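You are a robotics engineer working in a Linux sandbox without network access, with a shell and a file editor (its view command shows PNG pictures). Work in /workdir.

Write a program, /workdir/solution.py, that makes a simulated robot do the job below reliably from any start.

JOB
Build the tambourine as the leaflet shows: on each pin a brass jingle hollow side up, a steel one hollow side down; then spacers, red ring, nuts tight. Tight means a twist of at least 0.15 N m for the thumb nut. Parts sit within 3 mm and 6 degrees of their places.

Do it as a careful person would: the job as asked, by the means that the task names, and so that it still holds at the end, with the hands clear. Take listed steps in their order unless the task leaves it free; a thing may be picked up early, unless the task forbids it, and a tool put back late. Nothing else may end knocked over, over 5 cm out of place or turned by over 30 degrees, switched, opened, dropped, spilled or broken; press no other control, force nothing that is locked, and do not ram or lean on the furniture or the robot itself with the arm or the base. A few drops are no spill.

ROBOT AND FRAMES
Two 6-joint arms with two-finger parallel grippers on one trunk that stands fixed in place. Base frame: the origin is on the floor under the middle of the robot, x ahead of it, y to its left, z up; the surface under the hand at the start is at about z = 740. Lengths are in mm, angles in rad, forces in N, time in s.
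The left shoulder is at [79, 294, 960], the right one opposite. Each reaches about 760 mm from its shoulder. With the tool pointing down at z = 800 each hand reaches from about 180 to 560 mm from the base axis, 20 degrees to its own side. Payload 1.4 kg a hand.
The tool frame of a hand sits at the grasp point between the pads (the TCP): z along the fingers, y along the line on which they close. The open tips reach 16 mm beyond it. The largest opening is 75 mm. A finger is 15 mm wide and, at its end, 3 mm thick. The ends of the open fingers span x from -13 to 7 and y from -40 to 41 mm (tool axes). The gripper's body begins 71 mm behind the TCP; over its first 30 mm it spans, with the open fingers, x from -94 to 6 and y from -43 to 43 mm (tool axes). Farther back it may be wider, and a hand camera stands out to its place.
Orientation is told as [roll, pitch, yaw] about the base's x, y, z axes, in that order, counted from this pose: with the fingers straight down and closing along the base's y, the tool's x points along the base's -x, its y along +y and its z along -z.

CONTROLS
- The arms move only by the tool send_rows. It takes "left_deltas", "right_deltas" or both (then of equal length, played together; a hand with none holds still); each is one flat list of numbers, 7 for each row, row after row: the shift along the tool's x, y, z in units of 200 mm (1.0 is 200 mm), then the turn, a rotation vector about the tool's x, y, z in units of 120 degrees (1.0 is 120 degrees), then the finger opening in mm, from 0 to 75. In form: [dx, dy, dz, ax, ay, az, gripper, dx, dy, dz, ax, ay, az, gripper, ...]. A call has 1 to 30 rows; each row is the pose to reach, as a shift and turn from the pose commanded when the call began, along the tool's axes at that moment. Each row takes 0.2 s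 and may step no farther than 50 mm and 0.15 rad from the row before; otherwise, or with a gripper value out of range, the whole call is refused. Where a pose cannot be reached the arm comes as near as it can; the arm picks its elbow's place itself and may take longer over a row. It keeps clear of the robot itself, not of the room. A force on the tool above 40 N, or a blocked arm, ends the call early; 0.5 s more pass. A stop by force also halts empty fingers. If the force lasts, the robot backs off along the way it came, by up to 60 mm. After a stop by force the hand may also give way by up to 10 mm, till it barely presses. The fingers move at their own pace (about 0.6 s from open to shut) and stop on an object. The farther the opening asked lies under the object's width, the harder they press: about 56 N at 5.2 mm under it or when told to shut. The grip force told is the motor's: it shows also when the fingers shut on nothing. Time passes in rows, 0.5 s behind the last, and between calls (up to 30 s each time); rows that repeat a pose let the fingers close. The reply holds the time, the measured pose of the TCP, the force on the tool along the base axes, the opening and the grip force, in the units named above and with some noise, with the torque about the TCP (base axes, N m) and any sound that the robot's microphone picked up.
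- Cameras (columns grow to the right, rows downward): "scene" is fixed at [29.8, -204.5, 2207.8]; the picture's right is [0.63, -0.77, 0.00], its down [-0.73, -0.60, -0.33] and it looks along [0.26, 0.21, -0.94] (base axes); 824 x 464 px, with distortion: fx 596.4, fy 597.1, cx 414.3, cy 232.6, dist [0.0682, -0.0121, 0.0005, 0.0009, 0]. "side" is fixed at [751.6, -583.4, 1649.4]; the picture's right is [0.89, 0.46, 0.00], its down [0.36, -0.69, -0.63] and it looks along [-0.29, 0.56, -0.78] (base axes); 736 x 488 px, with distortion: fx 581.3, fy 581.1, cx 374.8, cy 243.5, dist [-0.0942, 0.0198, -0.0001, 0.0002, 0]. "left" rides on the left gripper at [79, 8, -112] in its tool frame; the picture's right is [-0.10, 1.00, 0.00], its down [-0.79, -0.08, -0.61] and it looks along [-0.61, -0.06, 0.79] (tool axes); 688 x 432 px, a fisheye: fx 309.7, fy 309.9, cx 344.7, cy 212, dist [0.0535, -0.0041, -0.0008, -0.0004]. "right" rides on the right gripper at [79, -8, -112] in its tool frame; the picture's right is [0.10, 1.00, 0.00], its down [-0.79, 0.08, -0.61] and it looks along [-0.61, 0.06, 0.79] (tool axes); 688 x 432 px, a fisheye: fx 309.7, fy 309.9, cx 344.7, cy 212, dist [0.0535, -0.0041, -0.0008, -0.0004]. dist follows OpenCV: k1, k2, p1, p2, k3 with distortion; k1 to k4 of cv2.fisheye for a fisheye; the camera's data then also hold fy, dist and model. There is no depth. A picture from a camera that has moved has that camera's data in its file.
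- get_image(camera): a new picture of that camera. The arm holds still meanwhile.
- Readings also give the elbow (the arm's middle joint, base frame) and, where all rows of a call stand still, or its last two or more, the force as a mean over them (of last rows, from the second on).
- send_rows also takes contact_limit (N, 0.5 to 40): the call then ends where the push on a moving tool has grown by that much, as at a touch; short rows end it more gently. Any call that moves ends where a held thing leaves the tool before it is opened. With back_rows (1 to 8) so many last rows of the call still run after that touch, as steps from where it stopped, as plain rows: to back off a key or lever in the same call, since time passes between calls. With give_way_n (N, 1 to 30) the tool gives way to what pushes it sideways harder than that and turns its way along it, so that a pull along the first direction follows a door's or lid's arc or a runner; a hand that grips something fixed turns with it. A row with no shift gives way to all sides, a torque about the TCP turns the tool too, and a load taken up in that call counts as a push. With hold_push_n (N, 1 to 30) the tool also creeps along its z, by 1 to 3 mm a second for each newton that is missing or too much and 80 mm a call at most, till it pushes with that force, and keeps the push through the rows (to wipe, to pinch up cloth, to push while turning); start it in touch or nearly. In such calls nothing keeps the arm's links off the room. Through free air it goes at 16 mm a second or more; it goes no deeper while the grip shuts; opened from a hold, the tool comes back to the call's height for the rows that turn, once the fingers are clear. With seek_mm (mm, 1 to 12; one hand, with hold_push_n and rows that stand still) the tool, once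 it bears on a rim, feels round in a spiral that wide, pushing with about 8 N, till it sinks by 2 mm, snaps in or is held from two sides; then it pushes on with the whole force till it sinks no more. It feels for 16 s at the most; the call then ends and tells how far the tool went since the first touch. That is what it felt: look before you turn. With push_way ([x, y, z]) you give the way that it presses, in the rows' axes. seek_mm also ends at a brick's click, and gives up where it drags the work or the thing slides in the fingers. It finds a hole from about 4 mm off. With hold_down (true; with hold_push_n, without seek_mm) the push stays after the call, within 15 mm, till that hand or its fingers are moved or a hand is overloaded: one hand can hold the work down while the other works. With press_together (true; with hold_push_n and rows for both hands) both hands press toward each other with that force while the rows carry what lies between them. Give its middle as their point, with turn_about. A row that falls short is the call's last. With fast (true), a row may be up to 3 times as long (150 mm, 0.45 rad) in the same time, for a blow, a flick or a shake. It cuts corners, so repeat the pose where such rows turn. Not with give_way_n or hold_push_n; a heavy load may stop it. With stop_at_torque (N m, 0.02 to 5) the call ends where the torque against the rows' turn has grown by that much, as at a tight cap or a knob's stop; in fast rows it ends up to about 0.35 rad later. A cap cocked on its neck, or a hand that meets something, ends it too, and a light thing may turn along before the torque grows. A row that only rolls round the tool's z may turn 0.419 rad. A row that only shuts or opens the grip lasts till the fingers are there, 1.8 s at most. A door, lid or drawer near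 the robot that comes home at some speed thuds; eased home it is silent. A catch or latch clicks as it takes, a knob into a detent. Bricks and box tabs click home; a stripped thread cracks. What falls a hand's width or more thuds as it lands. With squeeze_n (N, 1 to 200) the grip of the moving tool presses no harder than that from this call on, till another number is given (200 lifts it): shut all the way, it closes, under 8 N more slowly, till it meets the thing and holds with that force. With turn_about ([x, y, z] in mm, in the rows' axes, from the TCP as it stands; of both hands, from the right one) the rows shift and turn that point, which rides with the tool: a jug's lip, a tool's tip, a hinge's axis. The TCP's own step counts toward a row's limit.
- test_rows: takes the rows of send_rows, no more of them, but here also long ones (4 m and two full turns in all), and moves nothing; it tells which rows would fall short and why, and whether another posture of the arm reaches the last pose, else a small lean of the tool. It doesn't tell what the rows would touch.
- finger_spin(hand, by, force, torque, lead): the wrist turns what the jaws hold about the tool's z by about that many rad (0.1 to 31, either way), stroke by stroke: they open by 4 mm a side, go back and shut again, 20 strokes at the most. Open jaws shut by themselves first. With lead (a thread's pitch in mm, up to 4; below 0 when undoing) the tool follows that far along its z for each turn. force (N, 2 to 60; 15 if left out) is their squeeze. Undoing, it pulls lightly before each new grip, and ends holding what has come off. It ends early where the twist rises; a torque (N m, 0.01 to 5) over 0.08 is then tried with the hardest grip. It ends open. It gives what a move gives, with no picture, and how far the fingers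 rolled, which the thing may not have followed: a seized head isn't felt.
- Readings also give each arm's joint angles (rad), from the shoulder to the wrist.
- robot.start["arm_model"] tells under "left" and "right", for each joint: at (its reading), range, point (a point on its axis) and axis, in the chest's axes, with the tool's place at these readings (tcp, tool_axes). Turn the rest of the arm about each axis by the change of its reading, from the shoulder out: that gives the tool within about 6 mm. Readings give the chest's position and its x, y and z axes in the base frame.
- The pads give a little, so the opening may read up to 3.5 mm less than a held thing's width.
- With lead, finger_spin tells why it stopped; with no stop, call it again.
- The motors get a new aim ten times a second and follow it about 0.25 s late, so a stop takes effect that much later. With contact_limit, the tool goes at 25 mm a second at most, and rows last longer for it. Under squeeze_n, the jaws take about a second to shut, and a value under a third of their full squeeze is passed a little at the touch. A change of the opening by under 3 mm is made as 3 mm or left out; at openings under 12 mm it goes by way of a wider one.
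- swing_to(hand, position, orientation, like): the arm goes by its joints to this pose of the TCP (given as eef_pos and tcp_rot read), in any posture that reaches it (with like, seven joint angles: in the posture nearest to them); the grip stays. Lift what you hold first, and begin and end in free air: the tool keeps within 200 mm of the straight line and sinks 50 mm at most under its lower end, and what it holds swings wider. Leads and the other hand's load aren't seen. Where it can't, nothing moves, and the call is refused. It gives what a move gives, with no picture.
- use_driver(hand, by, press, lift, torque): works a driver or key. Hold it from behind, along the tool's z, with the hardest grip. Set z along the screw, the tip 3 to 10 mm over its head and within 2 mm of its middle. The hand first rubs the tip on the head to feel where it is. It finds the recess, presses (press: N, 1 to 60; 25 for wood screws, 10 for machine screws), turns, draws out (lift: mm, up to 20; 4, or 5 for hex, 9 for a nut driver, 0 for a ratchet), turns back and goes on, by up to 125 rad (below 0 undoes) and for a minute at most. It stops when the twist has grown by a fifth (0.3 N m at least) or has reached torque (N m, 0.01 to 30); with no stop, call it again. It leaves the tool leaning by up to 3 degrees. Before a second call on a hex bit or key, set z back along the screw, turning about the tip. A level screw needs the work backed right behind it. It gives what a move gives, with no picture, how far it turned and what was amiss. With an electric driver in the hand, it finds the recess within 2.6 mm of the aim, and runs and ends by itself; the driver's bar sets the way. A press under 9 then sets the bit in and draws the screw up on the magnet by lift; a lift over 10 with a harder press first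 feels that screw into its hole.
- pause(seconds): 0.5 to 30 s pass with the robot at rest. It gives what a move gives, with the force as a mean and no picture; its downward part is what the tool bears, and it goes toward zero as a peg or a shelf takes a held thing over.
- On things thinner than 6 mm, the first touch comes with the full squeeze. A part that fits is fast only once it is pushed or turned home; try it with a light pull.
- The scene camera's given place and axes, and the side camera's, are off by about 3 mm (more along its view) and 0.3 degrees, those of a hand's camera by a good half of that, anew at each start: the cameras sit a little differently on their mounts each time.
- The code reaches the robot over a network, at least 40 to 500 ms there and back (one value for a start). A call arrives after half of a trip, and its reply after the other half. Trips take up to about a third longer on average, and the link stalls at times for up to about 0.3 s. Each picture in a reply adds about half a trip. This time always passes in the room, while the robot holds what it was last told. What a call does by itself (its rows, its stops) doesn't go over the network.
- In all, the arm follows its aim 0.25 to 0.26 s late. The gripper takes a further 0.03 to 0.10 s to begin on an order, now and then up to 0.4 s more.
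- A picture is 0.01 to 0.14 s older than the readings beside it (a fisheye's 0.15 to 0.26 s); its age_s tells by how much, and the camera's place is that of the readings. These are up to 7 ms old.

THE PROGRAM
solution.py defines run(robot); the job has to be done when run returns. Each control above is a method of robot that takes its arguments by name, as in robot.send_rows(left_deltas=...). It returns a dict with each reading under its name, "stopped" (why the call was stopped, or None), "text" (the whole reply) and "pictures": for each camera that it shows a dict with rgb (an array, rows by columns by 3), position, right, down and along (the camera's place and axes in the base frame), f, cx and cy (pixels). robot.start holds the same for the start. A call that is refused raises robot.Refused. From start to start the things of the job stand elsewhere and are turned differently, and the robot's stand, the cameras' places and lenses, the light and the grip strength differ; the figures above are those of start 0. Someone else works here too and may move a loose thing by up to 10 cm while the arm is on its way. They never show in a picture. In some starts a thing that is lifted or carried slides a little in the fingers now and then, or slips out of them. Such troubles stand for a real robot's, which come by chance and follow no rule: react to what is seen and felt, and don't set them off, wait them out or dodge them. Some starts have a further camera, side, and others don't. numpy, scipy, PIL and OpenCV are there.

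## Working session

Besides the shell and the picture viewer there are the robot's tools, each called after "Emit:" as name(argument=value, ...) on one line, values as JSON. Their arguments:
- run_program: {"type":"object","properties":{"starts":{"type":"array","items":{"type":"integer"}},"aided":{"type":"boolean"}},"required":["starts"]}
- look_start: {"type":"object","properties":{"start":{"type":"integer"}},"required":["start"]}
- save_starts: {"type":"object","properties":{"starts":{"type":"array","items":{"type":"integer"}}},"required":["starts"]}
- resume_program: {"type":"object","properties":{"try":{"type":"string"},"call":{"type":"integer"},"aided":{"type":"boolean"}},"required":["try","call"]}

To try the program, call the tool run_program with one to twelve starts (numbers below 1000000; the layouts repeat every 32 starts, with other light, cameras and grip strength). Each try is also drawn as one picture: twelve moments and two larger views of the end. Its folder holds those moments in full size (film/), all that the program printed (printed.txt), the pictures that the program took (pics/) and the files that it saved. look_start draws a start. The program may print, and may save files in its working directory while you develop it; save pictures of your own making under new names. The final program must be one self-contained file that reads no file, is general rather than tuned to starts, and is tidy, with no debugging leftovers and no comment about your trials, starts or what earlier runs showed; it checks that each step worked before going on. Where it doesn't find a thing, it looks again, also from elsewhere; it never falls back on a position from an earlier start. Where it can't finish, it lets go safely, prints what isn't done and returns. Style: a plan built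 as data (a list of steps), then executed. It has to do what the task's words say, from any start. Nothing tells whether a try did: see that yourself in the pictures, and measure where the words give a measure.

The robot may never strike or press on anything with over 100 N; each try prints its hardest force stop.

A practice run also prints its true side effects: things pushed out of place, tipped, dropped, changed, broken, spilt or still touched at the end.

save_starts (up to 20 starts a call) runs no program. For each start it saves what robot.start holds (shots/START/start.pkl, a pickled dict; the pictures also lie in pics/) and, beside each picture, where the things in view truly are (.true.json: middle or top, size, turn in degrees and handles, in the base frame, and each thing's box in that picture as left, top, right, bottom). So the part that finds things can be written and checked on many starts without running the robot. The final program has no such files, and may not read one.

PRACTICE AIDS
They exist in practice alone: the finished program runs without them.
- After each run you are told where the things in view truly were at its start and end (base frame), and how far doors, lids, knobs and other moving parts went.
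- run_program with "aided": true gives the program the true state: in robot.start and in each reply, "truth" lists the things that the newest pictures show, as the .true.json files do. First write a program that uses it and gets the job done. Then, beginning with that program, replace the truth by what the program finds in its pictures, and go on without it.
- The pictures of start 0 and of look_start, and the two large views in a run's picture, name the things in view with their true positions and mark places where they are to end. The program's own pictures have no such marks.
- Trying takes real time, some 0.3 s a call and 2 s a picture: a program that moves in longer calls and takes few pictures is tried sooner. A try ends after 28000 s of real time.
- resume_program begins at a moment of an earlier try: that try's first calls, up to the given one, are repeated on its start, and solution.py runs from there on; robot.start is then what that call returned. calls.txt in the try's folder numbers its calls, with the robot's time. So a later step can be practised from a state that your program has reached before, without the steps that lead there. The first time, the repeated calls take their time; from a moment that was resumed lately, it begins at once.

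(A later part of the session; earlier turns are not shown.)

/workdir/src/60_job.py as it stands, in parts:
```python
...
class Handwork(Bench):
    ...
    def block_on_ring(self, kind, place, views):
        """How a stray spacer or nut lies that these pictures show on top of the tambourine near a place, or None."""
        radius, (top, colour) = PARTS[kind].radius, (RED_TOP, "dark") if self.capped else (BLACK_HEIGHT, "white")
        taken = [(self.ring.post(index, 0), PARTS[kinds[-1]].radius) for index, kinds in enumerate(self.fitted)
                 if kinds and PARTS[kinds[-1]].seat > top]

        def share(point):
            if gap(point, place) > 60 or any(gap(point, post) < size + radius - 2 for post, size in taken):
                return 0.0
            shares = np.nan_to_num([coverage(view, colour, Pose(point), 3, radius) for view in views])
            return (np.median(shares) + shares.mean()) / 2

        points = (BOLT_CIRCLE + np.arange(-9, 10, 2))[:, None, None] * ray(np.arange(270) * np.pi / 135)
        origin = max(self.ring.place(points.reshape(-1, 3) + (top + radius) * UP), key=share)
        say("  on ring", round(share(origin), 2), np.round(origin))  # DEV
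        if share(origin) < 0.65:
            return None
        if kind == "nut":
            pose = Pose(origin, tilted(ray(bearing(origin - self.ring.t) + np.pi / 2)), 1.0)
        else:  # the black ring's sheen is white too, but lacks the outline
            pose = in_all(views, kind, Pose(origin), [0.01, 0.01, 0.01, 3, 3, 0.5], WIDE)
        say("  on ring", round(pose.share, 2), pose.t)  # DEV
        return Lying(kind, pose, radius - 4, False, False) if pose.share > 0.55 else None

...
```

```bash
cd /workdir && cat src/50_bench.py; cat dev/y8.py dev/xc.py dev/xr.py
```

```text
# ------------------------------------------------------------------ knowing where everything lies

SURE = {"pin ring": 0.45, "red ring": 0.4, "brass jingle": 0.4, "steel jingle": 0.55, "spacer": 0.55, "nut": 0.62}
ROUGH = [0.06, 0.06, 0.06, 20, 20, 20]
BENT_ELBOW = 0.75  # with the elbow straighter than this, the arm does not come to rest where it is sent


def level(pose):
    """The pose of a ring laid flat on the table."""
    return Pose(at_height(pose.t, TABLE), turn(pose.yaw * UP))


def turned_like(pose, yaw, period):
    """The pose turned about its axis by whole periods to come nearest to this yaw."""
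    pose.R = pose.R @ turn((yaw + wrap(pose.yaw - yaw, period) - pose.yaw) * UP)
    return pose


def support(pose, votes):
    """The weight of the votes (yaw, weight) that have a ring's studs or wide holes where this pose has them."""
    return sum(weight for yaw, weight in votes if abs(wrap(yaw - pose.yaw, 3 * POST_STEP)) < POST_STEP / 2)


def voted(pose, votes):
    return max((Pose(pose.t, pose.R @ turn(k * POST_STEP * UP)) for k in (0, 1, -1)),
               key=lambda trial: support(trial, votes))


def bare_mat(view):
    """Where on a grid over the top the picture shows bare mat from well above, and the grid's points."""
    mat, free, points = plan_view(view, view.colours["mat"], np.array([400, 200]), TABLE + 2, 680, 4.0)
    return (mat * free > 0.4) & (norm(points - view.p, axis=2) < 1.8 * (view.p[2] - TABLE)), points


class Bench:
    """The two arms and what their cameras and the fixed ones know of the work top."""

    def __init__(self, robot):
        self.robot = robot
        self.left, self.right = self.arms = Arm(robot, "left"), Arm(robot, "right")
        self.cameras = [name for name in ("scene", "side") if name in robot.start["pictures"]]
        self.loose = {kind: [] for kind in LOOKS}
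        self.mirages = {kind: [] for kind in LOOKS}  # where a thing seemed to lie, but a closer look found none
        self.astray = Counter()  # parts that have been taken from where they were kept, and are not placed yet
        self.lost_at = MIDDLE  # where the hand was when a part last went astray
        self.bosses = []  # those on the board from which the jingle has been taken
        self.views, self.landmarks = [], {}
        self.ring, self.ring_lost, self.capped = None, False, False
        self.fitted = [[] for _ in range(9)]

    def park(self, arm):
        side = np.sign(arm.shoulder[1])
        place = np.array([210, 420 * side, 960])
        if norm(arm.pose()[0] - place) > 40:
            arm.travel(place, attitude(0.5 * side, 0), settle=0)

    def make_room_for(self, arm):
        self.park(self.left if arm is self.right else self.right)

    def note(self, view, centre=MIDDLE, reach=750.0, kinds=LOOKS):
        """Add the loose things that a picture shows to those known, but for kinds of which one may have fallen."""
        for kind in (kind for kind in kinds if not self.astray[kind]):
            for place, _ in spot(view, kind, centre, reach, SURE[kind]):
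                built_in = self.ring and "ring" not in kind and abs(gap(place, self.ring.t) - BOLT_CIRCLE) < 18
                if not built_in:
                    self.forget(kind, place)
                    self.loose[kind].append(place)
        self.views = self.views[-5:] + [view]
        mat, points = bare_mat(view)
        self.left.wall = points[0, mat.sum(0) > 25, 1].max(initial=self.left.wall)

    def forget(self, kind, place):
        apart = 150 if "ring" in kind else 30
        self.loose[kind] = [known for known in self.loose[kind] if gap(known, place) > apart]

    def overview(self):
        """Look over the whole top with the fixed cameras, the arms out of their way."""
        for arm in self.arms:
            self.park(arm)
        self.loose, self.views = {kind: self.loose[kind] if self.astray[kind] else [] for kind in LOOKS}, []
        for camera in self.cameras[::-1]:
            reply = self.robot.get_image(camera=camera)
            view = View(reply["pictures"][camera])
            for arm in self.arms:
                p, R, joints = arm.skeleton(arm.q)
                hand = p - 90 * R[:, 2]
                for a, b, size in ((*joints[1:3], 45), (*joints[2:4], 45), (joints[3], hand, 70),
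                                   (hand, p, 55), (hand, hand - 70 * R[:, 0], 70), (hand, p + R @ arm.mount[0], 35)):
                    corners = size * np.array(list(itertools.product((1, -1), repeat=3)))
                    view.cover(np.vstack([a + corners, b + corners]), 1)
            self.note(view)
        say("overview", {k: np.round(v)[:, :2].tolist() for k, v in self.loose.items() if v})  # DEV

    def look_down(self, arm, place, height=930.0):
        """A picture of a place from high up, from as near as the hand can come."""
        way = place - arm.shoulder
        self.make_room_for(arm)
        for radius in np.arange(min(norm(way[:2]) + 10, 560), 150, -30):
            for lean in (0, 0.2, 0.4):
                p, R = at_height(arm.shoulder + radius * ray(bearing(way)), height), attitude(bearing(way), lean)
                q = arm.joints_for(p, R, margin=0.08)
                if q is not None and arm.crowding(q, 75, []) < 3:
                    arm.travel(p, R)
                    return arm.look()
        raise Trouble(f"the {arm.side} hand cannot look at {np.round(place)}")

    def sweep(self, arm, enough):
        """Search the arm's side of the top with its own camera till enough is found."""
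        side = np.sign(arm.shoulder[1])
        for x, y in ((300, 300), (330, 80), (310, 520), (520, 450), (560, 250), (500, 50)):
            if enough():
                return
            place = np.array([x, y * side, TABLE])
            self.note(self.look_down(arm, place), place, 260.0)

    def doubts(self, kind, place):
        """How often a closer look has found no such thing at a place."""
        return sum(gap(place, mirage) < 25 for mirage in self.mirages[kind])

    def find(self, arm, kind):
        """The nearest loose thing of a kind; if none is known it is looked for."""
        def likely():
            return any(not self.doubts(kind, place) for place in self.loose[kind])

        if not likely():
            self.overview()
            self.sweep(arm, likely)
        if not self.loose[kind]:
            raise Trouble(f"no loose {kind} is to be seen")
        return min(self.loose[kind], key=lambda place: (self.doubts(kind, place), gap(place, arm.shoulder)))

    def obstacles(self, around, skip=None, floor=TABLE):
        """Upright cylinders (x, y, radius, top) for what rises above the floor near a place, but not at `skip`."""
        def other(place, apart):
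            return skip is None or gap(place, skip) > apart

        def wall(centre, top):
            return [(point, 12, top) for point in centre + BOLT_CIRCLE * ray(np.arange(28) * np.pi / 14)]

        found = [(place, radius, top) for place in self.bosses + self.loose["brass jingle"] + self.loose["steel jingle"]
                 for radius, top in ((38, BOARD), (18, BOSS), (2, PEG))]
        for kind, part in PARTS.items():
            found += [(place, part.radius, BOARD * ("jingle" in kind) + part.stored + part.half)
                      for place in self.loose[kind]]
        for place in self.loose["red ring"]:
            found += wall(place, RED_HEIGHT) if other(place, 30) else []
        if self.ring and other(self.ring.t, 5):
            found += wall(self.ring.t, RED_TOP if self.capped else BLACK_HEIGHT)
            for index, kinds in enumerate(self.fitted):
                post = self.ring.post(index, 0)
                found.append((post, 5, STUD_TOP if index in STUDS else PIN_TOP))
                found += [(post, PARTS[kind].radius, PARTS[kind].seat + PARTS[kind].half) for kind in kinds]
        return [(*place[:2], radius, TABLE + top) for place, radius, top in found
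                if gap(place, around) < 200 and TABLE + top > floor + 1 and other(place, 12)]

    def room(self, ignore=()):
        """Grid points of the top and the width of bare mat round each; the discs in `ignore` count as bare."""
        bare = 0
        for view in self.views:
            mat, points = bare_mat(view)
            bare = bare | mat
        bare = cv2.medianBlur(bare.astype(np.uint8), 3)
        for x, y, radius, _ in self.obstacles(np.array([350, 150])) + self.obstacles(np.array([350, 400])):
            bare[np.hypot(points[..., 0] - x, points[..., 1] - y) < radius] = 0
        for place, radius in ignore:
            bare[norm(points[..., :2] - place[:2], axis=2) < radius] = 1
        return points, 4 * cv2.distanceTransform(bare, cv2.DIST_L2, 5)

    def ring_model(self):
        """Outline, colour test and marks by which the tambourine shows at this stage."""
        bare = 23.0 if any(self.fitted[index] for index in PINS) else 14.0
        posts = [index for index in (STUDS if self.capped else range(9)) if "nut" not in self.fitted[index]]
        hidden = [(BOLT_CIRCLE * ray(index * POST_STEP) + (PARTS[kind].seat + PARTS[kind].half) * UP,
                   PARTS[kind].radius + 3) for index in range(9) for kind in self.fitted[index]]
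        if self.capped:
            nuts = [disc for disc in hidden if disc[0][2] > RED_TOP]
            return (ring_outline(RED_SEAT, RED_TOP, RED_BEVEL, nuts), red_edge,
                    lambda view, pose: post_marks(view, pose, posts) + hole_marks(view, pose, PINS, RED_TOP))
        return ring_outline(hidden=hidden), black_edge, lambda view, pose: post_marks(view, pose, posts, bare)

    def seated_marks(self, view, weight):
        """The middles of the topmost parts on the posts, as marks for the fit."""
        marks = []
        for index, kinds in enumerate(self.fitted):
            for kind in kinds[-1:]:
                seat = BOLT_CIRCLE * ray(index * POST_STEP) + PARTS[kind].seat * UP
                seen = see_part(view, kind, Pose(self.ring.place(seat)), [0.01, 0.01, 0.01, 3, 3, 0.5], (6, 4, 3, 2))
                if seen.share > 0.6 and seen.count > 20:
                    marks.append(([seat] * 2, [view.pixels(seen.t)] * 2, np.eye(2), [weight] * 2))
        return marks

    @staticmethod
    def turn_to_pins(view, pose):
        return turn_to_holes(view, pose, RED_TOP, PINS)

    def see_ring(self, view, covered=False):
        """The tambourine's pose in a hand's picture, or None unless it shows about where it was."""
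        outline, test, marks = self.ring_model()
        fixed = [] if self.capped else self.seated_marks(view, 2.0 if covered else 1.2)
        spread = np.array([0.003, 0.003, 0.03, 5, 5, 3.5 if covered or self.capped else 2.2])
        start = adjust(view, *join(*fixed), self.ring, self.ring, spread, 1.5)[0] if len(fixed) > 1 else None
        if self.capped:
            start = self.turn_to_pins(view, fit(view, outline, test, self.ring, spread, (20, 12, 6, 3)))
        pose = fit(view, outline, test, start if self.capped else self.ring, spread,
                   (6 if start else 9, 5, 3, 2, 2), start, marks, fixed)
        found = len(marks(view, pose)) + len(fixed)
        say("    ring", round(pose.share, 2), pose.count, found, pose.t - self.ring.t, turn_of(pose.R @ self.ring.R.T) * 57.3)  # DEV
        if pose.share + 0.03 * found < 0.58 or pose.count + 5 * len(fixed) < (20 if found else 45):
            return None
        self.ring = level(pose)
        return pose

    def lose_ring(self):
        self.ring_lost = True
        raise Trouble("the tambourine is not where it was")

    def sight(self, view, kind, near, spread):
        """A ring's pose in a hand's picture, wherever it lies near a place, and how sure its turn is."""
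        built, nuts = kind == "pin ring", [index for index in STUDS if "nut" in self.fitted[index]]
        outline, test, marks = self.ring_model() if built else (RED_OUTLINE, red_edge, hole_marks)
        for place, _ in spot(view, "red ring" if built and self.capped else kind, near, 140.0, 0.12)[:2]:
            pose = fit(view, ring_outline() if built and not self.capped else outline, test, Pose(place), spread,
                       (22, 14, 8, 4, 3))
            if built and nuts:
                pose, sure = turn_to_nuts(view, pose, nuts, self.ring.yaw)
                pose = self.turn_to_pins(view, pose)
            elif built:
                pose, sure = turn_to_posts(view, pose, STUDS if self.capped else range(9),
                                           23.0 if any(self.fitted) else 14.0)
                pose, sure = turned_like(pose, self.ring.yaw if self.ring else 0, 3 * POST_STEP), sure / 14
            else:
                pose, sure = turn_to_wide_holes(view, pose)
            pose = fit(view, outline, test, pose, spread, (3, 2, 2), extra=marks)
            say("  sight", kind, round(pose.share, 2), pose.count, round(sure, 1), pose.t, turn_of(pose.R)[:2] * 57.3, round(np.degrees(pose.yaw), 1))  # DEV
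            if pose.share > 0.55 and pose.count > 45:
                return pose, sure
        return None, 0.0

    def viewpoints(self, arm, centre):
        """Varied poses from which the hand's camera sees much of a ring."""
        rim = centre + BOLT_CIRCLE * ray(np.arange(18) * np.pi / 9)
        facing, poses = bearing(centre - arm.shoulder), []
        for turned, lean, height in ((0, 0, 880), (1.1, 0, 825), (-1.1, 0, 825), (0, 0.55, 830), (0.6, 0.3, 860),
                                     (-0.6, 0.3, 860), (0, 0, 820)):
            options = []
            for back, more in itertools.product(range(-60, 300, 30), (0, 0.2, 0.4)):
                R = attitude(facing + turned, lean + more)
                p = at_height(centre - back * ray(facing) + 30 * ray(facing + turned), height)
                q = arm.joints_for(p, R, margin=0.12)
                if q is not None and q[2] > BENT_ELBOW and arm.crowding(q, 75, []) < 3:
                    options.append((arm.would_see(rim, p, R).sum() - gap(p, centre) / 40 - 5 * more, back, more, p, R))
            if options and max(options)[0] > 4:
                poses.append(max(options)[3:])
        return poses

    def sightings(self, arm, kind, place):
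        """Look at a ring from one side after another; gives each picture, the pose in it, and how sure its turn is."""
        self.make_room_for(arm)
        for p, R in self.viewpoints(arm, place):
            if arm.joints_for(p, R) is not None:
                arm.approach(p, R, grip=75)
                view = arm.look()
                seen, sure = self.sight(view, kind, place, ROUGH)
                if sure > 0.6:
                    yield view, seen, sure

    def study(self, arm, count, spread):
        """Look at the pin ring from several sides, which gives both its pose and the arm's true geometry."""
        place = self.ring.t if self.ring else self.find(arm, "pin ring")
        name, pose, votes = len(self.landmarks), None, []
        for view, seen, sure in self.sightings(arm, "pin ring", place):
            self.landmarks.setdefault(name, (Pose(place, level(seen).R), spread))
            votes.append((seen.yaw, sure))
            seen = turned_like(seen, self.landmarks[name][0].yaw, POST_STEP)
            arm.sightings.append(Sighting(name, view.q, view.p, view.R, seen))
            places, misfits = arm.calibrate(self.landmarks)
            pose = places[name]
            say("   misfits", misfits, pose.t - place)  # DEV
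            if misfits.max() > 16 or gap(pose.t, place) > 10 + 3 * spread:
                del arm.sightings[-len(votes):]
                arm.calibrate(self.landmarks)
                votes = []
                break
            if len(votes) == count:
                break
        if len(votes) < 2:
            self.loose["pin ring"] = []
            raise Trouble("the pin ring is not where it was seen")
        say("studied", arm.side, pose.t, np.degrees(pose.yaw), arm.zero * 1000, arm.offset)  # DEV
        return voted(pose, votes)

    def locate(self, arm, kind, place):
        """A ring's pose from the hand's pictures, as many as it takes to be sure of its turn."""
        votes = []
        for _, seen, sure in self.sightings(arm, kind, place):
            votes.append((seen.yaw, sure))
            pose = voted(level(seen), votes)
            if support(pose, votes) > 1.2 + 0.5 * sum(sure for _, sure in votes):
                break
        if not votes:
            self.loose[kind] = []
            raise Trouble(f"the {kind} is not where it was seen")
        return pose
def run(robot):
    robot=Counting(robot); J=Job(robot); CAP[0]=1300
    seed=int(abs(robot.start['left_eef_pos'][0])*10); rng=np.random.default_rng(seed)
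    which=open('/workdir/dev/from.txt').read().split()
    done={(k,i) for k in ('spacer','nut') for i in STUDS if k not in which}
    thread=Job.thread
    def dropping(self,arm,index):
        kind=arm.held[0]
        if (kind,index) in done: return thread(self,arm,index)
        done.add((kind,index)); mouth,tip,_=self.hover(arm,index)
        p,R=arm.pose(); off=rng.uniform(6,16)*ray(rng.uniform(0,7))
        arm.move(p+tip-arm.point(mouth)+off+rng.uniform(4,20)*UP,R); say('DROP',kind,index,off)
        arm.set_grip(arm.opening+10); arm.held=None; arm.grip=arm.opening
        raise Trouble('test drop')
    Job.thread=dropping
    if 'both' in which: done={(k,i) for k in ('spacer','nut') for i in STUDS if (k=='nut')==(seed%2==0)}
    steps=PLAN[:3]+PLAN[16:19]
    if ('nut',0) not in done: steps+=PLAN[19:21]+[Step(f'start {i}',Job.start_nut,(i,)) for i in STUDS]
    for n,step in enumerate(steps):
        save(J,n)
        if not perform(J,step):
            J.give_up(); say('GAVE UP',n); return
    J.finish(); say('DONE')

import pickle,traceback,copy,os
LOG=open('log.txt','w'); CLOCK=[0]; CALLS=[0]; CAP=[3000]; RECORDS=[]
def say(*a): print(f'{CLOCK[0]:.0f}',*a,file=LOG,flush=True)
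np.set_printoptions(precision=1,suppress=True,linewidth=200)
def plain(x): return dict(t=x.t,R=x.R) if isinstance(x,Pose) else x
def record(**k):
    RECORDS.append({a:plain(b) for a,b in k.items()}); pickle.dump(RECORDS,open('records.pkl','wb'))
def truth_of(v,name,near):
    c=[t for t in (v.truth or []) if t['name']==name]
    return min(c,key=lambda t:gap(t['centre'],near)) if c else None
class Counting:
    def __init__(s,r): s.r=r; s.start=r.start; s.Refused=r.Refused
    def __getattr__(s,n):
        f=getattr(s.r,n)
        def g(*a,**k):
            CALLS[0]+=1
            if CLOCK[0]>CAP[0]: say('CAPPED'); raise TimeoutError()
            return f(*a,**k)
        return g
def freeze(x):
    if isinstance(x,Counting): return ('ROBOT',)
    if isinstance(x,(Pose,View,Chain,Arm,Bench)):
        d=dict(x.__dict__)
        if isinstance(x,View):
            d.pop('colours',None); d.pop('slopes',None) 
            if d['image'].ndim==3:
                d['image']=cv2.imencode('.jpg',d['image'].astype(np.uint8))[1].tobytes(); d['free']=cv2.imencode('.png',d['free'].astype(np.uint8))[1].tobytes(); d['matness']=cv2.imencode('.jpg',np.clip(d['matness']*30+170,0,255).astype(np.uint8))[1].tobytes()
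        return ('OBJ',type(x).__name__,freeze(d))
    if isinstance(x,Counter): return ('CNT',dict(x))
    if isinstance(x,Lying): return ('LYI',[freeze(v) for v in x])
    if isinstance(x,dict): return {k:freeze(v) for k,v in x.items() if k!='arms'}
    if isinstance(x,list): return [freeze(v) for v in x]
    if isinstance(x,Sighting): return ('SIG',[freeze(v) for v in x])
    if isinstance(x,tuple): return ('TUP',[freeze(v) for v in x])
    return x
def thaw(x,robot):
    if isinstance(x,tuple):
        if x[0]=='ROBOT': return robot
        if x[0]=='SIG': return Sighting(*(thaw(v,robot) for v in x[1]))
        if x[0]=='CNT': return Counter(x[1])
        if x[0]=='LYI': return Lying(*(thaw(v,robot) for v in x[1]))
        if x[0]=='TUP': return tuple(thaw(v,robot) for v in x[1])
        o=object.__new__(globals()[x[1]]); o.__dict__.update(thaw(x[2],robot))
        if x[1]=='View':
            if isinstance(o.image,bytes):
                o.image,o.free,o.matness=(cv2.imdecode(np.frombuffer(b,np.uint8),-1) for b in(o.image,o.free,o.matness)); o.matness=(o.matness-170.)/30
            for k in('image','free','matness'): setattr(o,k,getattr(o,k).astype(np.float32))
        return o
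    if isinstance(x,dict): return {k:thaw(v,robot) for k,v in x.items()}
    if isinstance(x,list): return [thaw(v,robot) for v in x]
    return x
def save(J,name):
    pickle.dump((CALLS[0],freeze(J)),open(f'state_{name}.pkl','wb')); say('SAVED',name,'call',CALLS[0])
def load(robot,path):
    CALLS[0],f=pickle.load(open(path,'rb')); return upgrade(thaw(f,robot))
def attempt(f,*a,n=3):
    for k in range(n):
        say('STEP',f.__name__,a,k,'call',CALLS[0])
        try: return f(*a) or True
        except Trouble as e: say('TROUBLE',e)
def upgrade(J):
    for k,v in dict(ring_lost=False,tight=set(),mirages={k:[] for k in LOOKS},astray=Counter(),lost_at=MIDDLE,bosses=[],second_try=False,lifted_from=None).items(): J.__dict__.setdefault(k,v)
    J.arms=(J.left,J.right)
    if ('left','nut') not in getattr(J,'depth_errors',{}): J.depth_errors={(a.side,k):[0.0] for a in J.arms for k in PARTS}
    for a in J.arms:
        for k,v in dict(wall=NEAREST_WALL,midlines=[],rises=[],shunned=[],goal=None).items(): a.__dict__.setdefault(k,v)
    return J
def run(robot):
    robot=Counting(robot); first=0
    s=open('/workdir/dev/from.txt').read().split()
    if s:
        J=load(robot,f'/workdir/runs/{s[0]}/state_{s[1]}.pkl'); first=int(s[2]) if len(s)>2 else int(s[1])
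    else: J=Job(robot)
    last=int(s[3]) if len(s)>3 else 99
    for n,step in enumerate(PLAN):
        if n<first or n>last: continue
        if n==4: save(J,'home')
        if n>0: save(J,n)
        if not perform(J,step):
            J.give_up(); say('GAVE UP',n); return
    say('DONE')
```

```bash
cd /workdir && sed -i 's/False, False) if pose.share > 0.55 else None/False, False) if pose.share > 0.7 else None/' src/60_job.py && grep -n "pose.share > 0.7 else None" src/60_job.py && echo both > dev/from.txt && ./final.sh && awk 'length>120' solution.py | head; python /tmp/names.py; cp solution.py /tmp/final_a.py; ./build.sh dev/xc.py dev/y8.py; cat src/90_plan.py src/80_nuts.py
```

```text
459:        return Lying(kind, pose, radius - 4, False, False) if pose.share > 0.7 else None
unused local slopes colour
unused local cover_ring angle
unused local gripper_bodies wide
unused local turn_to_holes angles
unused local small_holes patch
unused local jingle_round radius
unused local jingle_round z
unused local fallen_block tilt
unused local fallen_block propped
unused local approach signs
unused local calibrate slack
unused local forget apart
unused local obstacles part
unused local press_on facing
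unused top {'run'}
unread attrs set()


# ----------------------------------------------------------------------------------------- the plan

class Job(Nutwork):
    """All the steps of the job, and the way back to a known state after one has gone wrong."""

    @property
    def mishaps(self):
        """What ends an attempt at a step: a failed check, a refused call, or a picture that nothing fits."""
        return Trouble, self.robot.Refused, ValueError, IndexError, cv2.error

    def stand_back(self):
        """Free the hands from what they do not carry, and lift them."""
        for arm in self.arms:
            if arm.held and arm.opening < 4:
                arm.held = None
            if arm.pose()[0][2] < CROSSING - 25:
                if not arm.held and arm.grip < 1:
                    self.let_go(arm, 20)
                else:
                    arm.rise(30, 8)

    def empty_hands(self):
        """Put what the hands hold back on the mat."""
        for arm in self.arms:
            if arm.held and arm.held[0] in PARTS:
                self.put_down(arm, [self.ring.t])
            elif arm.held:
                self.lay_ring(self.lifted_from)

    def recover(self):
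        """Take stock after a step has gone wrong. A hand that still holds its part first tries again with it."""
        for arm in self.arms:
            if arm.goal and gap(arm.goal[0], arm.pose()[0]) < 40 and arm.goal[0][2] < CROSSING:
                arm.shunned.append(arm.goal)
        lowest = min((arm.pose()[0] for arm in self.arms), key=lambda place: place[2])
        self.lost_at = lowest if lowest[2] < 910 else self.lost_at
        self.stand_back()
        go_on, self.second_try = self.second_try and not self.ring_lost, False
        if go_on and any(arm.held for arm in self.arms):
            return
        self.empty_hands()
        self.overview()
        if self.ring and self.ring_lost:
            seen = self.loose["red ring" if self.capped else "pin ring"]
            place = min(seen, key=lambda place: gap(place, self.ring.t), default=self.ring.t)
            self.ring, self.ring_lost = self.locate(self.left, "pin ring", place), False

    def release_all(self):
        """Lower what a hand still holds till something bears it, and let it go."""
        for arm in self.arms:
            if arm.held:
                with contextlib.suppress(Trouble):
                    arm.dip(PAD, TABLE + 25, step=3)
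                self.let_go(arm, 20)

    def give_up(self):
        """Leave things safe: nothing held, and the hands out of the way."""
        for action in (self.stand_back, self.empty_hands, self.release_all, self.stand_back, self.finish):
            with contextlib.suppress(*self.mishaps):
                action()

    def finish(self):
        for arm in self.arms:
            self.park(arm)


Step = namedtuple("Step", "what action arguments")
ATTEMPTS = 8
PLAN = [
    Step("find the pin ring", Job.learn_ring, ()),
    Step("move the pin ring within reach of both hands", Job.bring_ring_home, ()),
    *(Step(f"calibrate the {side} arm on the pin ring", Job.learn_arm, (side,)) for side in ("left", "right")),
    *(Step(f"put a {kind} on pin {index}", Job.slip_on, (kind, index))
      for kind in ("brass jingle", "steel jingle") for index in PINS),
    *(Step(f"put a spacer on stud {index}", Job.slip_on, ("spacer", index)) for index in STUDS),
    Step("put the red ring on", Job.cap, ()),
    Step("seat the red ring on the spacers", Job.seat_cap, ()),
    *(Step(f"screw a nut tight on stud {index}", Job.fasten, (index,)) for index in STUDS),
    *(Step(f"try the nut on stud {index} again", Job.fasten, (index,)) for index in STUDS),
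    Step("draw the hands back", Job.finish, ()),
]


def perform(job, step):
    """Carry out a step, taking stock and trying again where it goes wrong; tells whether it worked."""
    for attempt in range(ATTEMPTS):
        say("STEP", step.what, attempt, "call", CALLS[0])  # DEV
        try:
            if attempt:
                job.recover()
            step.action(job, *step.arguments)
            return True
        except job.mishaps as trouble:
            print(f"{step.what}: {trouble}")
            say("TROUBLE", trouble, "" if isinstance(trouble, Trouble) else traceback.format_exc())  # DEV
    return False


def run(robot):
    job = Job(robot)
    for number, step in enumerate(PLAN):
        if not perform(job, step):
            job.give_up()
            print("not done:", "; ".join(step.what for step in PLAN[number:]))
            return
    print("the tambourine is built")


# ----------------------------------------------------------------------------------------- the nuts

NUT_IN_HAND = np.array([0.0, 0.0, 13.0])
TIGHT = 0.33  # twist (N m) to be read at the wrist; this allows for what the joints' friction adds


def heading_of(arm):
    return bearing(-arm.pose()[1][:, 0])


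def clockwise(start, end):
    """The clockwise turn from one heading to another."""
    return (start - end + 1) % (2 * np.pi) - 1


class Nutwork(Ringwork):
    """Screwing the nuts down, stroke by stroke."""

    def __init__(self, robot):
        super().__init__(robot)
        self.tight = set()

    def see_nut(self, index, height):
        """Where a picture from the left hand shows the nut on a stud, and its height; it was about this high."""
        view = self.left.look()
        ring = self.see_ring(view) or self.lose_ring()
        for start, loose in itertools.product((height, NUT.seat, NUT.seat + 3, NUT_STARTED + 3), (False, True)):
            seen = see_part(view, "nut", Pose(ring.post(index, start)), *(
                ([0.1, 0.1, 0.01, 1, 1, 2], WIDE) if loose else ([0.01, 0.01, 0.01, 0.2, 0.2, 2], (4, 3, 2, 2))))
            say("   nut", round(seen.share, 2), seen.count, seen.t - ring.post(index, 0), within(view.tool, seen).t, ring.t, "yaw %.1f" % np.degrees(ring.yaw))  # DEV
            if seen.share > 0.6:
                return seen.t, seen.t[2] - ring.t[2]
        if not coverage(view, "dark", Pose(ring.post(index, STUD_TOP + 6)), 4, 9) > 0.6:
            self.fitted[index].remove("nut")
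            self.astray["nut"] += 1
        raise Trouble(f"no nut shows on stud {index}")

    def stroke_range(self, centre):
        """The first and the last heading of the longest stroke that the left hand can make about a nut."""
        arm, runs = self.left, [[]]
        facing = bearing(centre - arm.shoulder)
        for heading in facing + np.arange(1.8, -1.81, -0.1):
            R = attitude(heading, 0)
            q = arm.at_ease(centre - R @ NUT_IN_HAND, R, 0.07, 6)
            if q is not None and arm.crowding(q, 44, []) < 3:
                runs[-1].append(heading)
            else:
                runs.append([])
        run = max(runs, key=len)
        if len(run) < 6:
            raise Trouble("a nut is out of reach")
        return run[0], run[-1]

    def grip_nut(self, index, centre, height, heading):
        """Shut the left hand on the nut on a stud. Gives the nut's place and its height as they are seen."""
        arm, R = self.left, attitude(heading, 0)
        for slack in (1.0, 1.1, 1.2, 1.3, 1.4, 1.5):
            arm.approach(centre - R @ NUT_IN_HAND, R, drop=12, grip=44)
            centre, height = self.see_nut(index, height)
            if (np.abs(within(arm.pose(), Pose(centre)).t - NUT_IN_HAND) < slack * np.array([2.5, 3, 3.5])).all():
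                arm.set_grip(0, squeeze_n=200)
                if abs(arm.opening - 2 * NUT.radius + 1) > 3:
                    break
                return centre, height
        raise Trouble(f"the fingers miss the nut on stud {index}")

    def turn_nut(self, local, last, press, drag=0.0):
        """Turn the held nut, bearing on it, till the hand has the last heading; tells if it met resistance."""
        arm = self.left
        path = arm.circle(arm.point(local), clockwise(heading_of(arm), last), drag - UP)
        arm.follow([arm.q] * 2, settle=0, press=press)
        stopped = not path or arm.follow(path, settle=0, press=press, stop_at_torque=0.14)["stopped"]
        say("   stroke", len(path), press, drag, arm.force, arm.torque * 100, bool(stopped))  # DEV
        return stopped

    def tighten(self, local, last):
        """Turn the held nut on in small steps, pressing so that the tambourine stays; tells if it got tight."""
        arm, twists = self.left, [0.0]
        for q in arm.circle(arm.point(local), max(clockwise(heading_of(arm), last), 0), np.zeros(3), 0.1):
            arm.follow([q], settle=0, press=14)
            arm.play([arm.aim] * 3, press=14)
            twists.append(arm.torque[2])
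            say("   twist %.2f %.0f" % (twists[-1], 1000 * (arm.q - q)[5]), arm.force, arm.point(local) - arm.point(local, q))  # DEV
            if np.mean(twists[-2:]) > TIGHT:
                return True
            if sum(twist > 0.2 for twist in twists) > 5:
                return np.median(twists[-4:]) > 0.8 * TIGHT
        return False

    def release_nut(self, local, heading):
        """Let go of a nut on its stud and lift the hand, turning it back to this heading."""
        arm = self.left
        arm.shift(np.zeros(6), hold=1)
        arm.set_grip(44, 3)
        if arm.adrift:
            arm.rise(24, 8)
        else:
            back = arm.circle(arm.point(local), -clockwise(heading, heading_of(arm)), 14 * UP, 0.28)
            arm.follow(back, settle=0, fast=True)

    def start_nut(self, index):
        """Set a nut on a stud and give it its first turn."""
        arm = self.left
        if self.fell_into_place("nut", index):
            return self.note_fitted("nut", index)
        if not arm.held:
            self.take_for("nut", index)
        first, last = self.stroke_range(self.ring.post(index, NUT_STARTED))
        self.thread(arm, index)
        local, arm.held = arm.held[1].t * [1, 0, 1], None
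        self.note_fitted("nut", index)
        self.turn_nut(local, last, 6)
        self.release_nut(local, first)

    def fasten(self, index):
        """Screw a nut onto a stud till it is tight. The strokes also keep the stud where the hand turns freely."""
        arm = self.left
        if "nut" not in self.fitted[index]:
            self.start_nut(index)
        self.make_room_for(arm)
        centre, heights = self.ring.post(index, NUT_STARTED), [NUT_STARTED]
        beyond = gap(centre, arm.shoulder) - arm.upright_reach(centre[2] + NUT_IN_HAND[2]) + 20
        keep = centre - max(0.0, beyond) * ray(bearing(centre - arm.shoulder))
        while len(heights) < 11 or np.median(heights[-3:]) < np.median(heights[-10:-7]) - 1:
            first, last = self.stroke_range(centre)
            centre, height = self.grip_nut(index, centre, heights[-1], first)
            heights.append(height)
            local = within(arm.pose(), Pose(centre)).t * [1, 0, 1]
            if height < NUT.seat + 2.5:
                tight = (index in self.tight or self.turn_nut(local, last, 10)) and self.tighten(local, last)
                if tight:
                    self.tight.add(index)
                    return self.release_nut(local, heading_of(arm))
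            elif height < NUT_STARTED - 1.5 and gap(keep, centre) > 10:
                self.turn_nut(local, last, 1.5, at_height(keep - centre, 0) * min(0.7, 8 / gap(keep, centre)))
            else:
                self.turn_nut(local, last, 6)
            self.release_nut(local, first)
        raise Trouble(f"the nut on stud {index} does not get tight")
```

Emit:
run_program(starts=[9,17,4,0,29,2])

```text
start 9: the program ran to its end; ended at 948 s after 367 calls; force stops 0; side effects: none; picture: runs/048_start9/film.png
truly, at the start (base frame, mm): pin ring middle [501.0, 57.0, 763.0], turned 70.0 degrees; top ring middle [530.0, 453.0, 745.0], turned 58.0 degrees; brass jingle middle [357.0, -144.0, 761.0], turned -92.0 degrees; steel jingle middle [513.0, -149.0, 761.0], turned -92.0 degrees; brass jingle middle [354.0, -222.0, 761.0], turned -92.0 degrees; steel jingle middle [510.0, -227.0, 761.0], turned -92.0 degrees; brass jingle middle [352.0, -300.0, 761.0], turned -92.0 degrees; steel jingle middle [508.0, -305.0, 761.0], turned -92.0 degrees; brass jingle middle [435.0, -147.0, 761.0], turned -92.0 degrees; steel jingle middle [591.0, -152.0, 761.0], turned -92.0 degrees; brass jingle middle [432.0, -225.0, 761.0], turned -92.0 degrees; steel jingle middle [588.0, -230.0, 761.0], turned -92.0 degrees; brass jingle middle [430.0, -302.0, 761.0], turned -92.0 degrees; steel jingle middle [586.0, -308.0, 761.0], turned -92.0 degrees; spacer middle [603.0, 275.0, 748.0], turned -51.0 degrees; spacer middle [332.0, 138.0, 748.0], turned 15.0 degrees
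truly, at the end (base frame, mm): pin ring middle [345.0, 45.0, 763.0], turned 44.0 degrees; top ring middle [530.0, 453.0, 745.0], turned 58.0 degrees; brass jingle middle [357.0, -144.0, 761.0], turned -92.0 degrees; steel jingle middle [513.0, -149.0, 761.0], turned -92.0 degrees; brass jingle middle [354.0, -222.0, 761.0], turned -92.0 degrees; steel jingle middle [510.0, -227.0, 761.0], turned -92.0 degrees; brass jingle middle [352.0, -300.0, 761.0], turned -92.0 degrees; steel jingle middle [508.0, -305.0, 761.0], turned -92.0 degrees; brass jingle middle [435.0, -147.0, 761.0], turned -92.0 degrees; steel jingle middle [591.0, -152.0, 761.0], turned -92.0 degrees; brass jingle middle [432.0, -225.0, 761.0], turned -92.0 degrees; steel jingle middle [588.0, -230.0, 761.0], turned -92.0 degrees; brass jingle middle [430.0, -302.0, 761.0], turned -92.0 degrees; steel jingle middle [586.0, -308.0, 761.0], turned -92.0 degrees; spacer middle [337.0, -34.0, 760.0], turned -15.0 degrees; spacer middle [283.0, 108.0, 760.0], turned 52.0 degrees
put a spacer on stud 0: test drop
put a spacer on stud 3: the spacer is not where it was seen
put a spacer on stud 3: test drop
put a spacer on stud 6: test drop
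put a spacer on stud 6: the spacer does not show between the fingers
put a spacer on stud 6: the spacer does not show between the fingers

start 17: the program ran to its end; ended at 873 s after 370 calls; force stops 0; side effects: none; picture: runs/048_start17/film.png
truly, at the start (base frame, mm): pin ring middle [516.0, 136.0, 763.0], turned 167.0 degrees; top ring middle [606.0, 399.0, 745.0], turned -9.0 degrees; brass jingle middle [402.0, -110.0, 761.0], turned -101.0 degrees; steel jingle middle [555.0, -140.0, 761.0], turned -101.0 degrees; brass jingle middle [387.0, -187.0, 761.0], turned -101.0 degrees; steel jingle middle [540.0, -216.0, 761.0], turned -101.0 degrees; brass jingle middle [372.0, -263.0, 761.0], turned -101.0 degrees; steel jingle middle [525.0, -293.0, 761.0], turned -101.0 degrees; brass jingle middle [478.0, -125.0, 761.0], turned -101.0 degrees; steel jingle middle [632.0, -155.0, 761.0], turned -101.0 degrees; brass jingle middle [463.0, -202.0, 761.0], turned -101.0 degrees; steel jingle middle [617.0, -231.0, 761.0], turned -101.0 degrees; brass jingle middle [448.0, -278.0, 761.0], turned -101.0 degrees; steel jingle middle [602.0, -308.0, 761.0], turned -101.0 degrees; spacer middle [571.0, -23.0, 748.0], turned 26.0 degrees; spacer middle [352.0, 90.0, 748.0], turned 101.0 degrees
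truly, at the end (base frame, mm): pin ring middle [337.0, 47.0, 763.0], turned 158.0 degrees; top ring middle [606.0, 399.0, 745.0], turned -9.0 degrees; brass jingle middle [403.0, -111.0, 761.0], turned -99.0 degrees; steel jingle middle [555.0, -140.0, 761.0], turned -101.0 degrees; brass jingle middle [387.0, -187.0, 761.0], turned -101.0 degrees; steel jingle middle [540.0, -217.0, 761.0], turned -101.0 degrees; brass jingle middle [372.0, -263.0, 761.0], turned -101.0 degrees; steel jingle middle [525.0, -293.0, 761.0], turned -101.0 degrees; brass jingle middle [478.0, -125.0, 761.0], turned -101.0 degrees; steel jingle middle [632.0, -155.0, 761.0], turned -101.0 degrees; brass jingle middle [464.0, -202.0, 761.0], turned -101.0 degrees; steel jingle middle [617.0, -232.0, 761.0], turned -101.0 degrees; brass jingle middle [449.0, -278.0, 761.0], turned -101.0 degrees; steel jingle middle [602.0, -308.0, 761.0], turned -101.0 degrees; spacer middle [305.0, -35.0, 760.0], turned -30.0 degrees; spacer middle [282.0, 116.0, 760.0], turned 149.0 degrees
move the pin ring within reach of both hands: the nut is not where it was seen
put a spacer on stud 0: test drop
put a spacer on stud 0: the right hand is held up on its way to [373. -12. 756.]
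put a spacer on stud 0: the left hand is held up on its way to [392. -91. 761.]
put a spacer on stud 3: test drop
put a spacer on stud 6: test drop

start 4: the program ran to its end; ended at 1302 s after 512 calls; force stops 1, the hardest at 40 N; side effects: none; picture: runs/048_start4/film.png
truly, at the start (base frame, mm): pin ring middle [522.0, 24.0, 763.0], turned -92.0 degrees; top ring middle [572.0, 277.0, 745.0], turned -81.0 degrees; brass jingle middle [342.0, -173.0, 761.0], turned -92.0 degrees; steel jingle middle [498.0, -178.0, 761.0], turned -92.0 degrees; brass jingle middle [340.0, -251.0, 761.0], turned -92.0 degrees; steel jingle middle [496.0, -256.0, 761.0], turned -92.0 degrees; brass jingle middle [337.0, -329.0, 761.0], turned -92.0 degrees; steel jingle middle [493.0, -334.0, 761.0], turned -92.0 degrees; brass jingle middle [420.0, -175.0, 761.0], turned -92.0 degrees; steel jingle middle [576.0, -180.0, 761.0], turned -92.0 degrees; brass jingle middle [418.0, -253.0, 761.0], turned -92.0 degrees; steel jingle middle [574.0, -258.0, 761.0], turned -92.0 degrees; brass jingle middle [415.0, -331.0, 761.0], turned -92.0 degrees; steel jingle middle [571.0, -336.0, 761.0], turned -92.0 degrees; spacer middle [364.0, 61.0, 748.0], turned -10.0 degrees; spacer middle [348.0, -51.0, 748.0], turned 53.0 degrees
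truly, at the end (base frame, mm): pin ring middle [335.0, 104.0, 763.0], turned -71.0 degrees; top ring middle [572.0, 277.0, 745.0], turned -81.0 degrees; brass jingle middle [350.0, -205.0, 761.0], turned -104.0 degrees; steel jingle middle [506.0, -197.0, 761.0], turned -87.0 degrees; brass jingle middle [354.0, -281.0, 761.0], turned -88.0 degrees; steel jingle middle [509.0, -274.0, 761.0], turned -87.0 degrees; brass jingle middle [357.0, -359.0, 761.0], turned -87.0 degrees; steel jingle middle [513.0, -352.0, 761.0], turned -87.0 degrees; brass jingle middle [428.0, -201.0, 761.0], turned -87.0 degrees; steel jingle middle [584.0, -193.0, 761.0], turned -87.0 degrees; brass jingle middle [431.0, -278.0, 761.0], turned -88.0 degrees; steel jingle middle [587.0, -270.0, 761.0], turned -87.0 degrees; brass jingle middle [435.0, -356.0, 761.0], turned -87.0 degrees; steel jingle middle [591.0, -348.0, 761.0], turned -87.0 degrees; spacer middle [418.0, 133.0, 760.0], turned -18.0 degrees; spacer middle [269.0, 162.0, 760.0], turned -65.0 degrees
put a spacer on stud 0: test drop
put a spacer on stud 0: the spacer is not on post 0
put a spacer on stud 3: test drop
put a spacer on stud 6: test drop
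put a spacer on stud 6: the spacer does not show between the fingers
put a spacer on stud 6: the fingers do not come to rest round the spacer
put a spacer on stud 6: the left hand is held up on its way to [ 363. -186.  761.]
put a spacer on stud 6: the left hand is held up on its way to [ 358. -188.  761.]
put a spacer on stud 6: the left hand stopped: stopped in row 20 (left hand): the force on the tool passed its limit at 40 N (the readings are from after the stop); the commanded pose is now the measured one

start 0: the program crashed; ended at 1300 s after 543 calls; force stops 0; side effects: none; picture: runs/048_start0/film.png
truly, at the start (base frame, mm): pin ring middle [399.0, 110.0, 763.0], turned -120.0 degrees; top ring middle [689.0, 389.0, 745.0], turned -73.0 degrees; brass jingle middle [337.0, -103.0, 761.0], turned -88.0 degrees; steel jingle middle [493.0, -99.0, 761.0], turned -88.0 degrees; brass jingle middle [339.0, -181.0, 761.0], turned -88.0 degrees; steel jingle middle [495.0, -177.0, 761.0], turned -88.0 degrees; brass jingle middle [341.0, -259.0, 761.0], turned -88.0 degrees; steel jingle middle [497.0, -255.0, 761.0], turned -88.0 degrees; brass jingle middle [415.0, -101.0, 761.0], turned -88.0 degrees; steel jingle middle [571.0, -97.0, 761.0], turned -88.0 degrees; brass jingle middle [417.0, -179.0, 761.0], turned -88.0 degrees; steel jingle middle [573.0, -175.0, 761.0], turned -88.0 degrees; brass jingle middle [419.0, -257.0, 761.0], turned -88.0 degrees; steel jingle middle [575.0, -253.0, 761.0], turned -88.0 degrees; spacer middle [245.0, 353.0, 748.0], turned -161.0 degrees; spacer middle [564.0, 167.0, 748.0], turned -102.0 degrees
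truly, at the end (base frame, mm): pin ring middle [348.0, 51.0, 763.0], turned 159.0 degrees; top ring middle [348.0, 50.0, 773.0], turned -81.0 degrees; brass jingle middle [337.0, -103.0, 761.0], turned -88.0 degrees; steel jingle middle [493.0, -99.0, 761.0], turned -88.0 degrees; brass jingle middle [339.0, -181.0, 761.0], turned -88.0 degrees; steel jingle middle [495.0, -177.0, 761.0], turned -88.0 degrees; brass jingle middle [341.0, -259.0, 761.0], turned -88.0 degrees; steel jingle middle [497.0, -255.0, 761.0], turned -88.0 degrees; brass jingle middle [415.0, -101.0, 761.0], turned -88.0 degrees; steel jingle middle [571.0, -97.0, 761.0], turned -88.0 degrees; brass jingle middle [417.0, -179.0, 761.0], turned -88.0 degrees; steel jingle middle [573.0, -175.0, 761.0], turned -88.0 degrees; brass jingle middle [419.0, -257.0, 761.0], turned -88.0 degrees; steel jingle middle [575.0, -253.0, 761.0], turned -88.0 degrees; spacer middle [435.0, 64.0, 760.0], turned 40.0 degrees; spacer middle [316.0, -31.0, 760.0], turned -64.0 degrees
start 0: test drop
start 3: test drop
start 6: test drop
start 6: the nut does not show between the fingers
start 6: the nut at [424.  54. 746.] is out of reach
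start 6: the nut does not show between the fingers
start 6: the left hand is held up on its way to [359.  11. 785.]
start 6: the nut does not show between the fingers
Traceback (most recent call last):
  File "solution.py", line 2776, in run
    if not perform(J,step):
           ~~~~~~~^^^^^^^^
  File "solution.py", line 2672, in perform
    step.action(job, *step.arguments)
    ~~~~~~~~~~~^^^^^^^^^^^^^^^^^^^^^^
  File "solution.py", line 2544, in start_nut
    if self.fell_into_place("nut", index):
       ~~~~~~~~~~~~~~~~~~~~^^^^^^^^^^^^^^
  File "solution.py", line 2119, in fell_into_place
    views = self.peeks(self.nearest_arm(post), post)
  File "solution.py", line 1928, in peeks
    views.append(arm.look())
                 ~~~~~~~~^^
  File "solution.py", line 1114, in look
    reply = self.robot.get_image(camera=self.side)
  File "solution.py", line 2705, in g
    if CLOCK[0]>CAP[0]: say('CAPPED'); raise TimeoutError()
                                       ^^^^^^^^^^^^^^^^^^^^
TimeoutError

start 29: the program crashed; ended at 1301 s after 624 calls; force stops 1, the hardest at 40 N; side effects: none; picture: runs/048_start29/film.png
truly, at the start (base frame, mm): pin ring middle [565.0, 192.0, 763.0], turned 94.0 degrees; top ring middle [629.0, 458.0, 745.0], turned -101.0 degrees; brass jingle middle [354.0, 24.0, 761.0], turned -104.0 degrees; steel jingle middle [506.0, -14.0, 761.0], turned -104.0 degrees; brass jingle middle [335.0, -51.0, 761.0], turned -104.0 degrees; steel jingle middle [486.0, -90.0, 761.0], turned -104.0 degrees; brass jingle middle [316.0, -127.0, 761.0], turned -104.0 degrees; steel jingle middle [467.0, -165.0, 761.0], turned -104.0 degrees; brass jingle middle [430.0, 5.0, 761.0], turned -104.0 degrees; steel jingle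 middle [581.0, -33.0, 761.0], turned -104.0 degrees; brass jingle middle [411.0, -70.0, 761.0], turned -104.0 degrees; steel jingle middle [562.0, -109.0, 761.0], turned -104.0 degrees; brass jingle middle [391.0, -146.0, 761.0], turned -104.0 degrees; steel jingle middle [543.0, -185.0, 761.0], turned -104.0 degrees; spacer middle [485.0, 616.0, 748.0], turned -124.0 degrees; spacer middle [461.0, 576.0, 748.0], turned -96.0 degrees
truly, at the end (base frame, mm): pin ring middle [349.0, 184.0, 763.0], turned 43.0 degrees; top ring middle [350.0, 184.0, 773.0], turned 43.0 degrees; brass jingle middle [354.0, 24.0, 761.0], turned -104.0 degrees; steel jingle middle [506.0, -14.0, 761.0], turned -104.0 degrees; brass jingle middle [335.0, -51.0, 761.0], turned -104.0 degrees; steel jingle middle [486.0, -90.0, 761.0], turned -104.0 degrees; brass jingle middle [316.0, -127.0, 761.0], turned -104.0 degrees; steel jingle middle [467.0, -165.0, 761.0], turned -104.0 degrees; brass jingle middle [430.0, 5.0, 761.0], turned -104.0 degrees; steel jingle middle [581.0, -33.0, 761.0], turned -104.0 degrees; brass jingle middle [411.0, -70.0, 761.0], turned -104.0 degrees; steel jingle middle [562.0, -109.0, 761.0], turned -104.0 degrees; brass jingle middle [391.0, -146.0, 761.0], turned -104.0 degrees; steel jingle middle [543.0, -185.0, 761.0], turned -104.0 degrees; spacer middle [289.0, 248.0, 760.0], turned -147.0 degrees; spacer middle [324.0, 100.0, 760.0], turned -25.0 degrees
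start 0: the nut is not where it was seen
start 0: test drop
start 0: the tambourine is not where it was
start 3: test drop
start 3: the fingers do not come to rest round the nut
start 3: the left hand stopped: stopped in row 1 (left hand): the force on the tool passed its limit at 40 N (the readings are from after the stop); the commanded pose is now the measured one
start 3: the nut does not show between the fingers
start 6: the nut does not show between the fingers
start 6: the left hand is held up on its way to [290. 330. 760.]
start 6: the left hand is held up on its way to [299. 330. 760.]
Traceback (most recent call last):
  File "solution.py", line 2776, in run
    if not perform(J,step):
           ~~~~~~~^^^^^^^^
  File "solution.py", line 2672, in perform
    step.action(job, *step.arguments)
    ~~~~~~~~~~~^^^^^^^^^^^^^^^^^^^^^^
  File "solution.py", line 2547, in start_nut
    self.take_for("nut", index)
    ~~~~~~~~~~~~~^^^^^^^^^^^^^^
  File "solution.py", line 2139, in take_for
    parts = [lying or self.next_part(arm, kind) for arm in arms]
                      ~~~~~~~~~~~~~~^^^^^^^^^^^
  File "solution.py", line 2124, in next_part
    place = self.find(arm, kind)
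  File "solution.py", line 1324, in find
    self.sweep(arm, likely)
    ~~~~~~~~~~^^^^^^^^^^^^^
  File "solution.py", line 1311, in sweep
    self.note(self.look_down(arm, place), place, 260.0)
              ~~~~~~~~~~~~~~^^^^^^^^^^^^
  File "solution.py", line 1301, in look_down
    return arm.look()
           ~~~~~~~~^^
  File "solution.py", line 1114, in look
    reply = self.robot.get_image(camera=self.side)
  File "solution.py", line 2705, in g
    if CLOCK[0]>CAP[0]: say('CAPPED'); raise TimeoutError()
                                       ^^^^^^^^^^^^^^^^^^^^
TimeoutError

start 2: the program ran to its end; ended at 1167 s after 469 calls; force stops 0; side effects: none; picture: runs/048_start2/film.png
truly, at the start (base frame, mm): pin ring middle [494.0, 112.0, 763.0], turned -9.0 degrees; top ring middle [581.0, 373.0, 745.0], turned -96.0 degrees; brass jingle middle [369.0, -65.0, 761.0], turned -102.0 degrees; steel jingle middle [521.0, -98.0, 761.0], turned -102.0 degrees; brass jingle middle [352.0, -141.0, 761.0], turned -102.0 degrees; steel jingle middle [504.0, -174.0, 761.0], turned -102.0 degrees; brass jingle middle [335.0, -217.0, 761.0], turned -102.0 degrees; steel jingle middle [488.0, -250.0, 761.0], turned -102.0 degrees; brass jingle middle [445.0, -81.0, 761.0], turned -102.0 degrees; steel jingle middle [597.0, -115.0, 761.0], turned -102.0 degrees; brass jingle middle [428.0, -158.0, 761.0], turned -102.0 degrees; steel jingle middle [581.0, -191.0, 761.0], turned -102.0 degrees; brass jingle middle [412.0, -234.0, 761.0], turned -102.0 degrees; steel jingle middle [564.0, -267.0, 761.0], turned -102.0 degrees; spacer middle [640.0, 123.0, 748.0], turned 95.0 degrees; spacer middle [302.0, 196.0, 748.0], turned -15.0 degrees
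truly, at the end (base frame, mm): pin ring middle [350.0, 87.0, 763.0], turned 41.0 degrees; top ring middle [350.0, 87.0, 773.0], turned -79.0 degrees; brass jingle middle [369.0, -65.0, 761.0], turned -102.0 degrees; steel jingle middle [521.0, -99.0, 761.0], turned -102.0 degrees; brass jingle middle [352.0, -141.0, 761.0], turned -102.0 degrees; steel jingle middle [505.0, -175.0, 761.0], turned -102.0 degrees; brass jingle middle [336.0, -218.0, 761.0], turned -102.0 degrees; steel jingle middle [488.0, -251.0, 761.0], turned -102.0 degrees; brass jingle middle [445.0, -82.0, 761.0], turned -102.0 degrees; steel jingle middle [597.0, -115.0, 761.0], turned -102.0 degrees; brass jingle middle [428.0, -158.0, 761.0], turned -102.0 degrees; steel jingle middle [581.0, -191.0, 761.0], turned -102.0 degrees; brass jingle middle [412.0, -234.0, 761.0], turned -102.0 degrees; steel jingle middle [564.0, -267.0, 761.0], turned -102.0 degrees; spacer middle [322.0, 4.0, 760.0], turned 138.0 degrees; spacer middle [437.0, 104.0, 760.0], turned -113.0 degrees
start 0: test drop
start 0: the nut does not show between the fingers
start 0: the nut does not show between the fingers
start 0: the nut does not show between the fingers
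start 0: the nut does not show between the fingers
start 0: the nut does not show between the fingers
start 0: the left hand is held up on its way to [396.  92. 760.]
start 0: the nut does not show between the fingers
```

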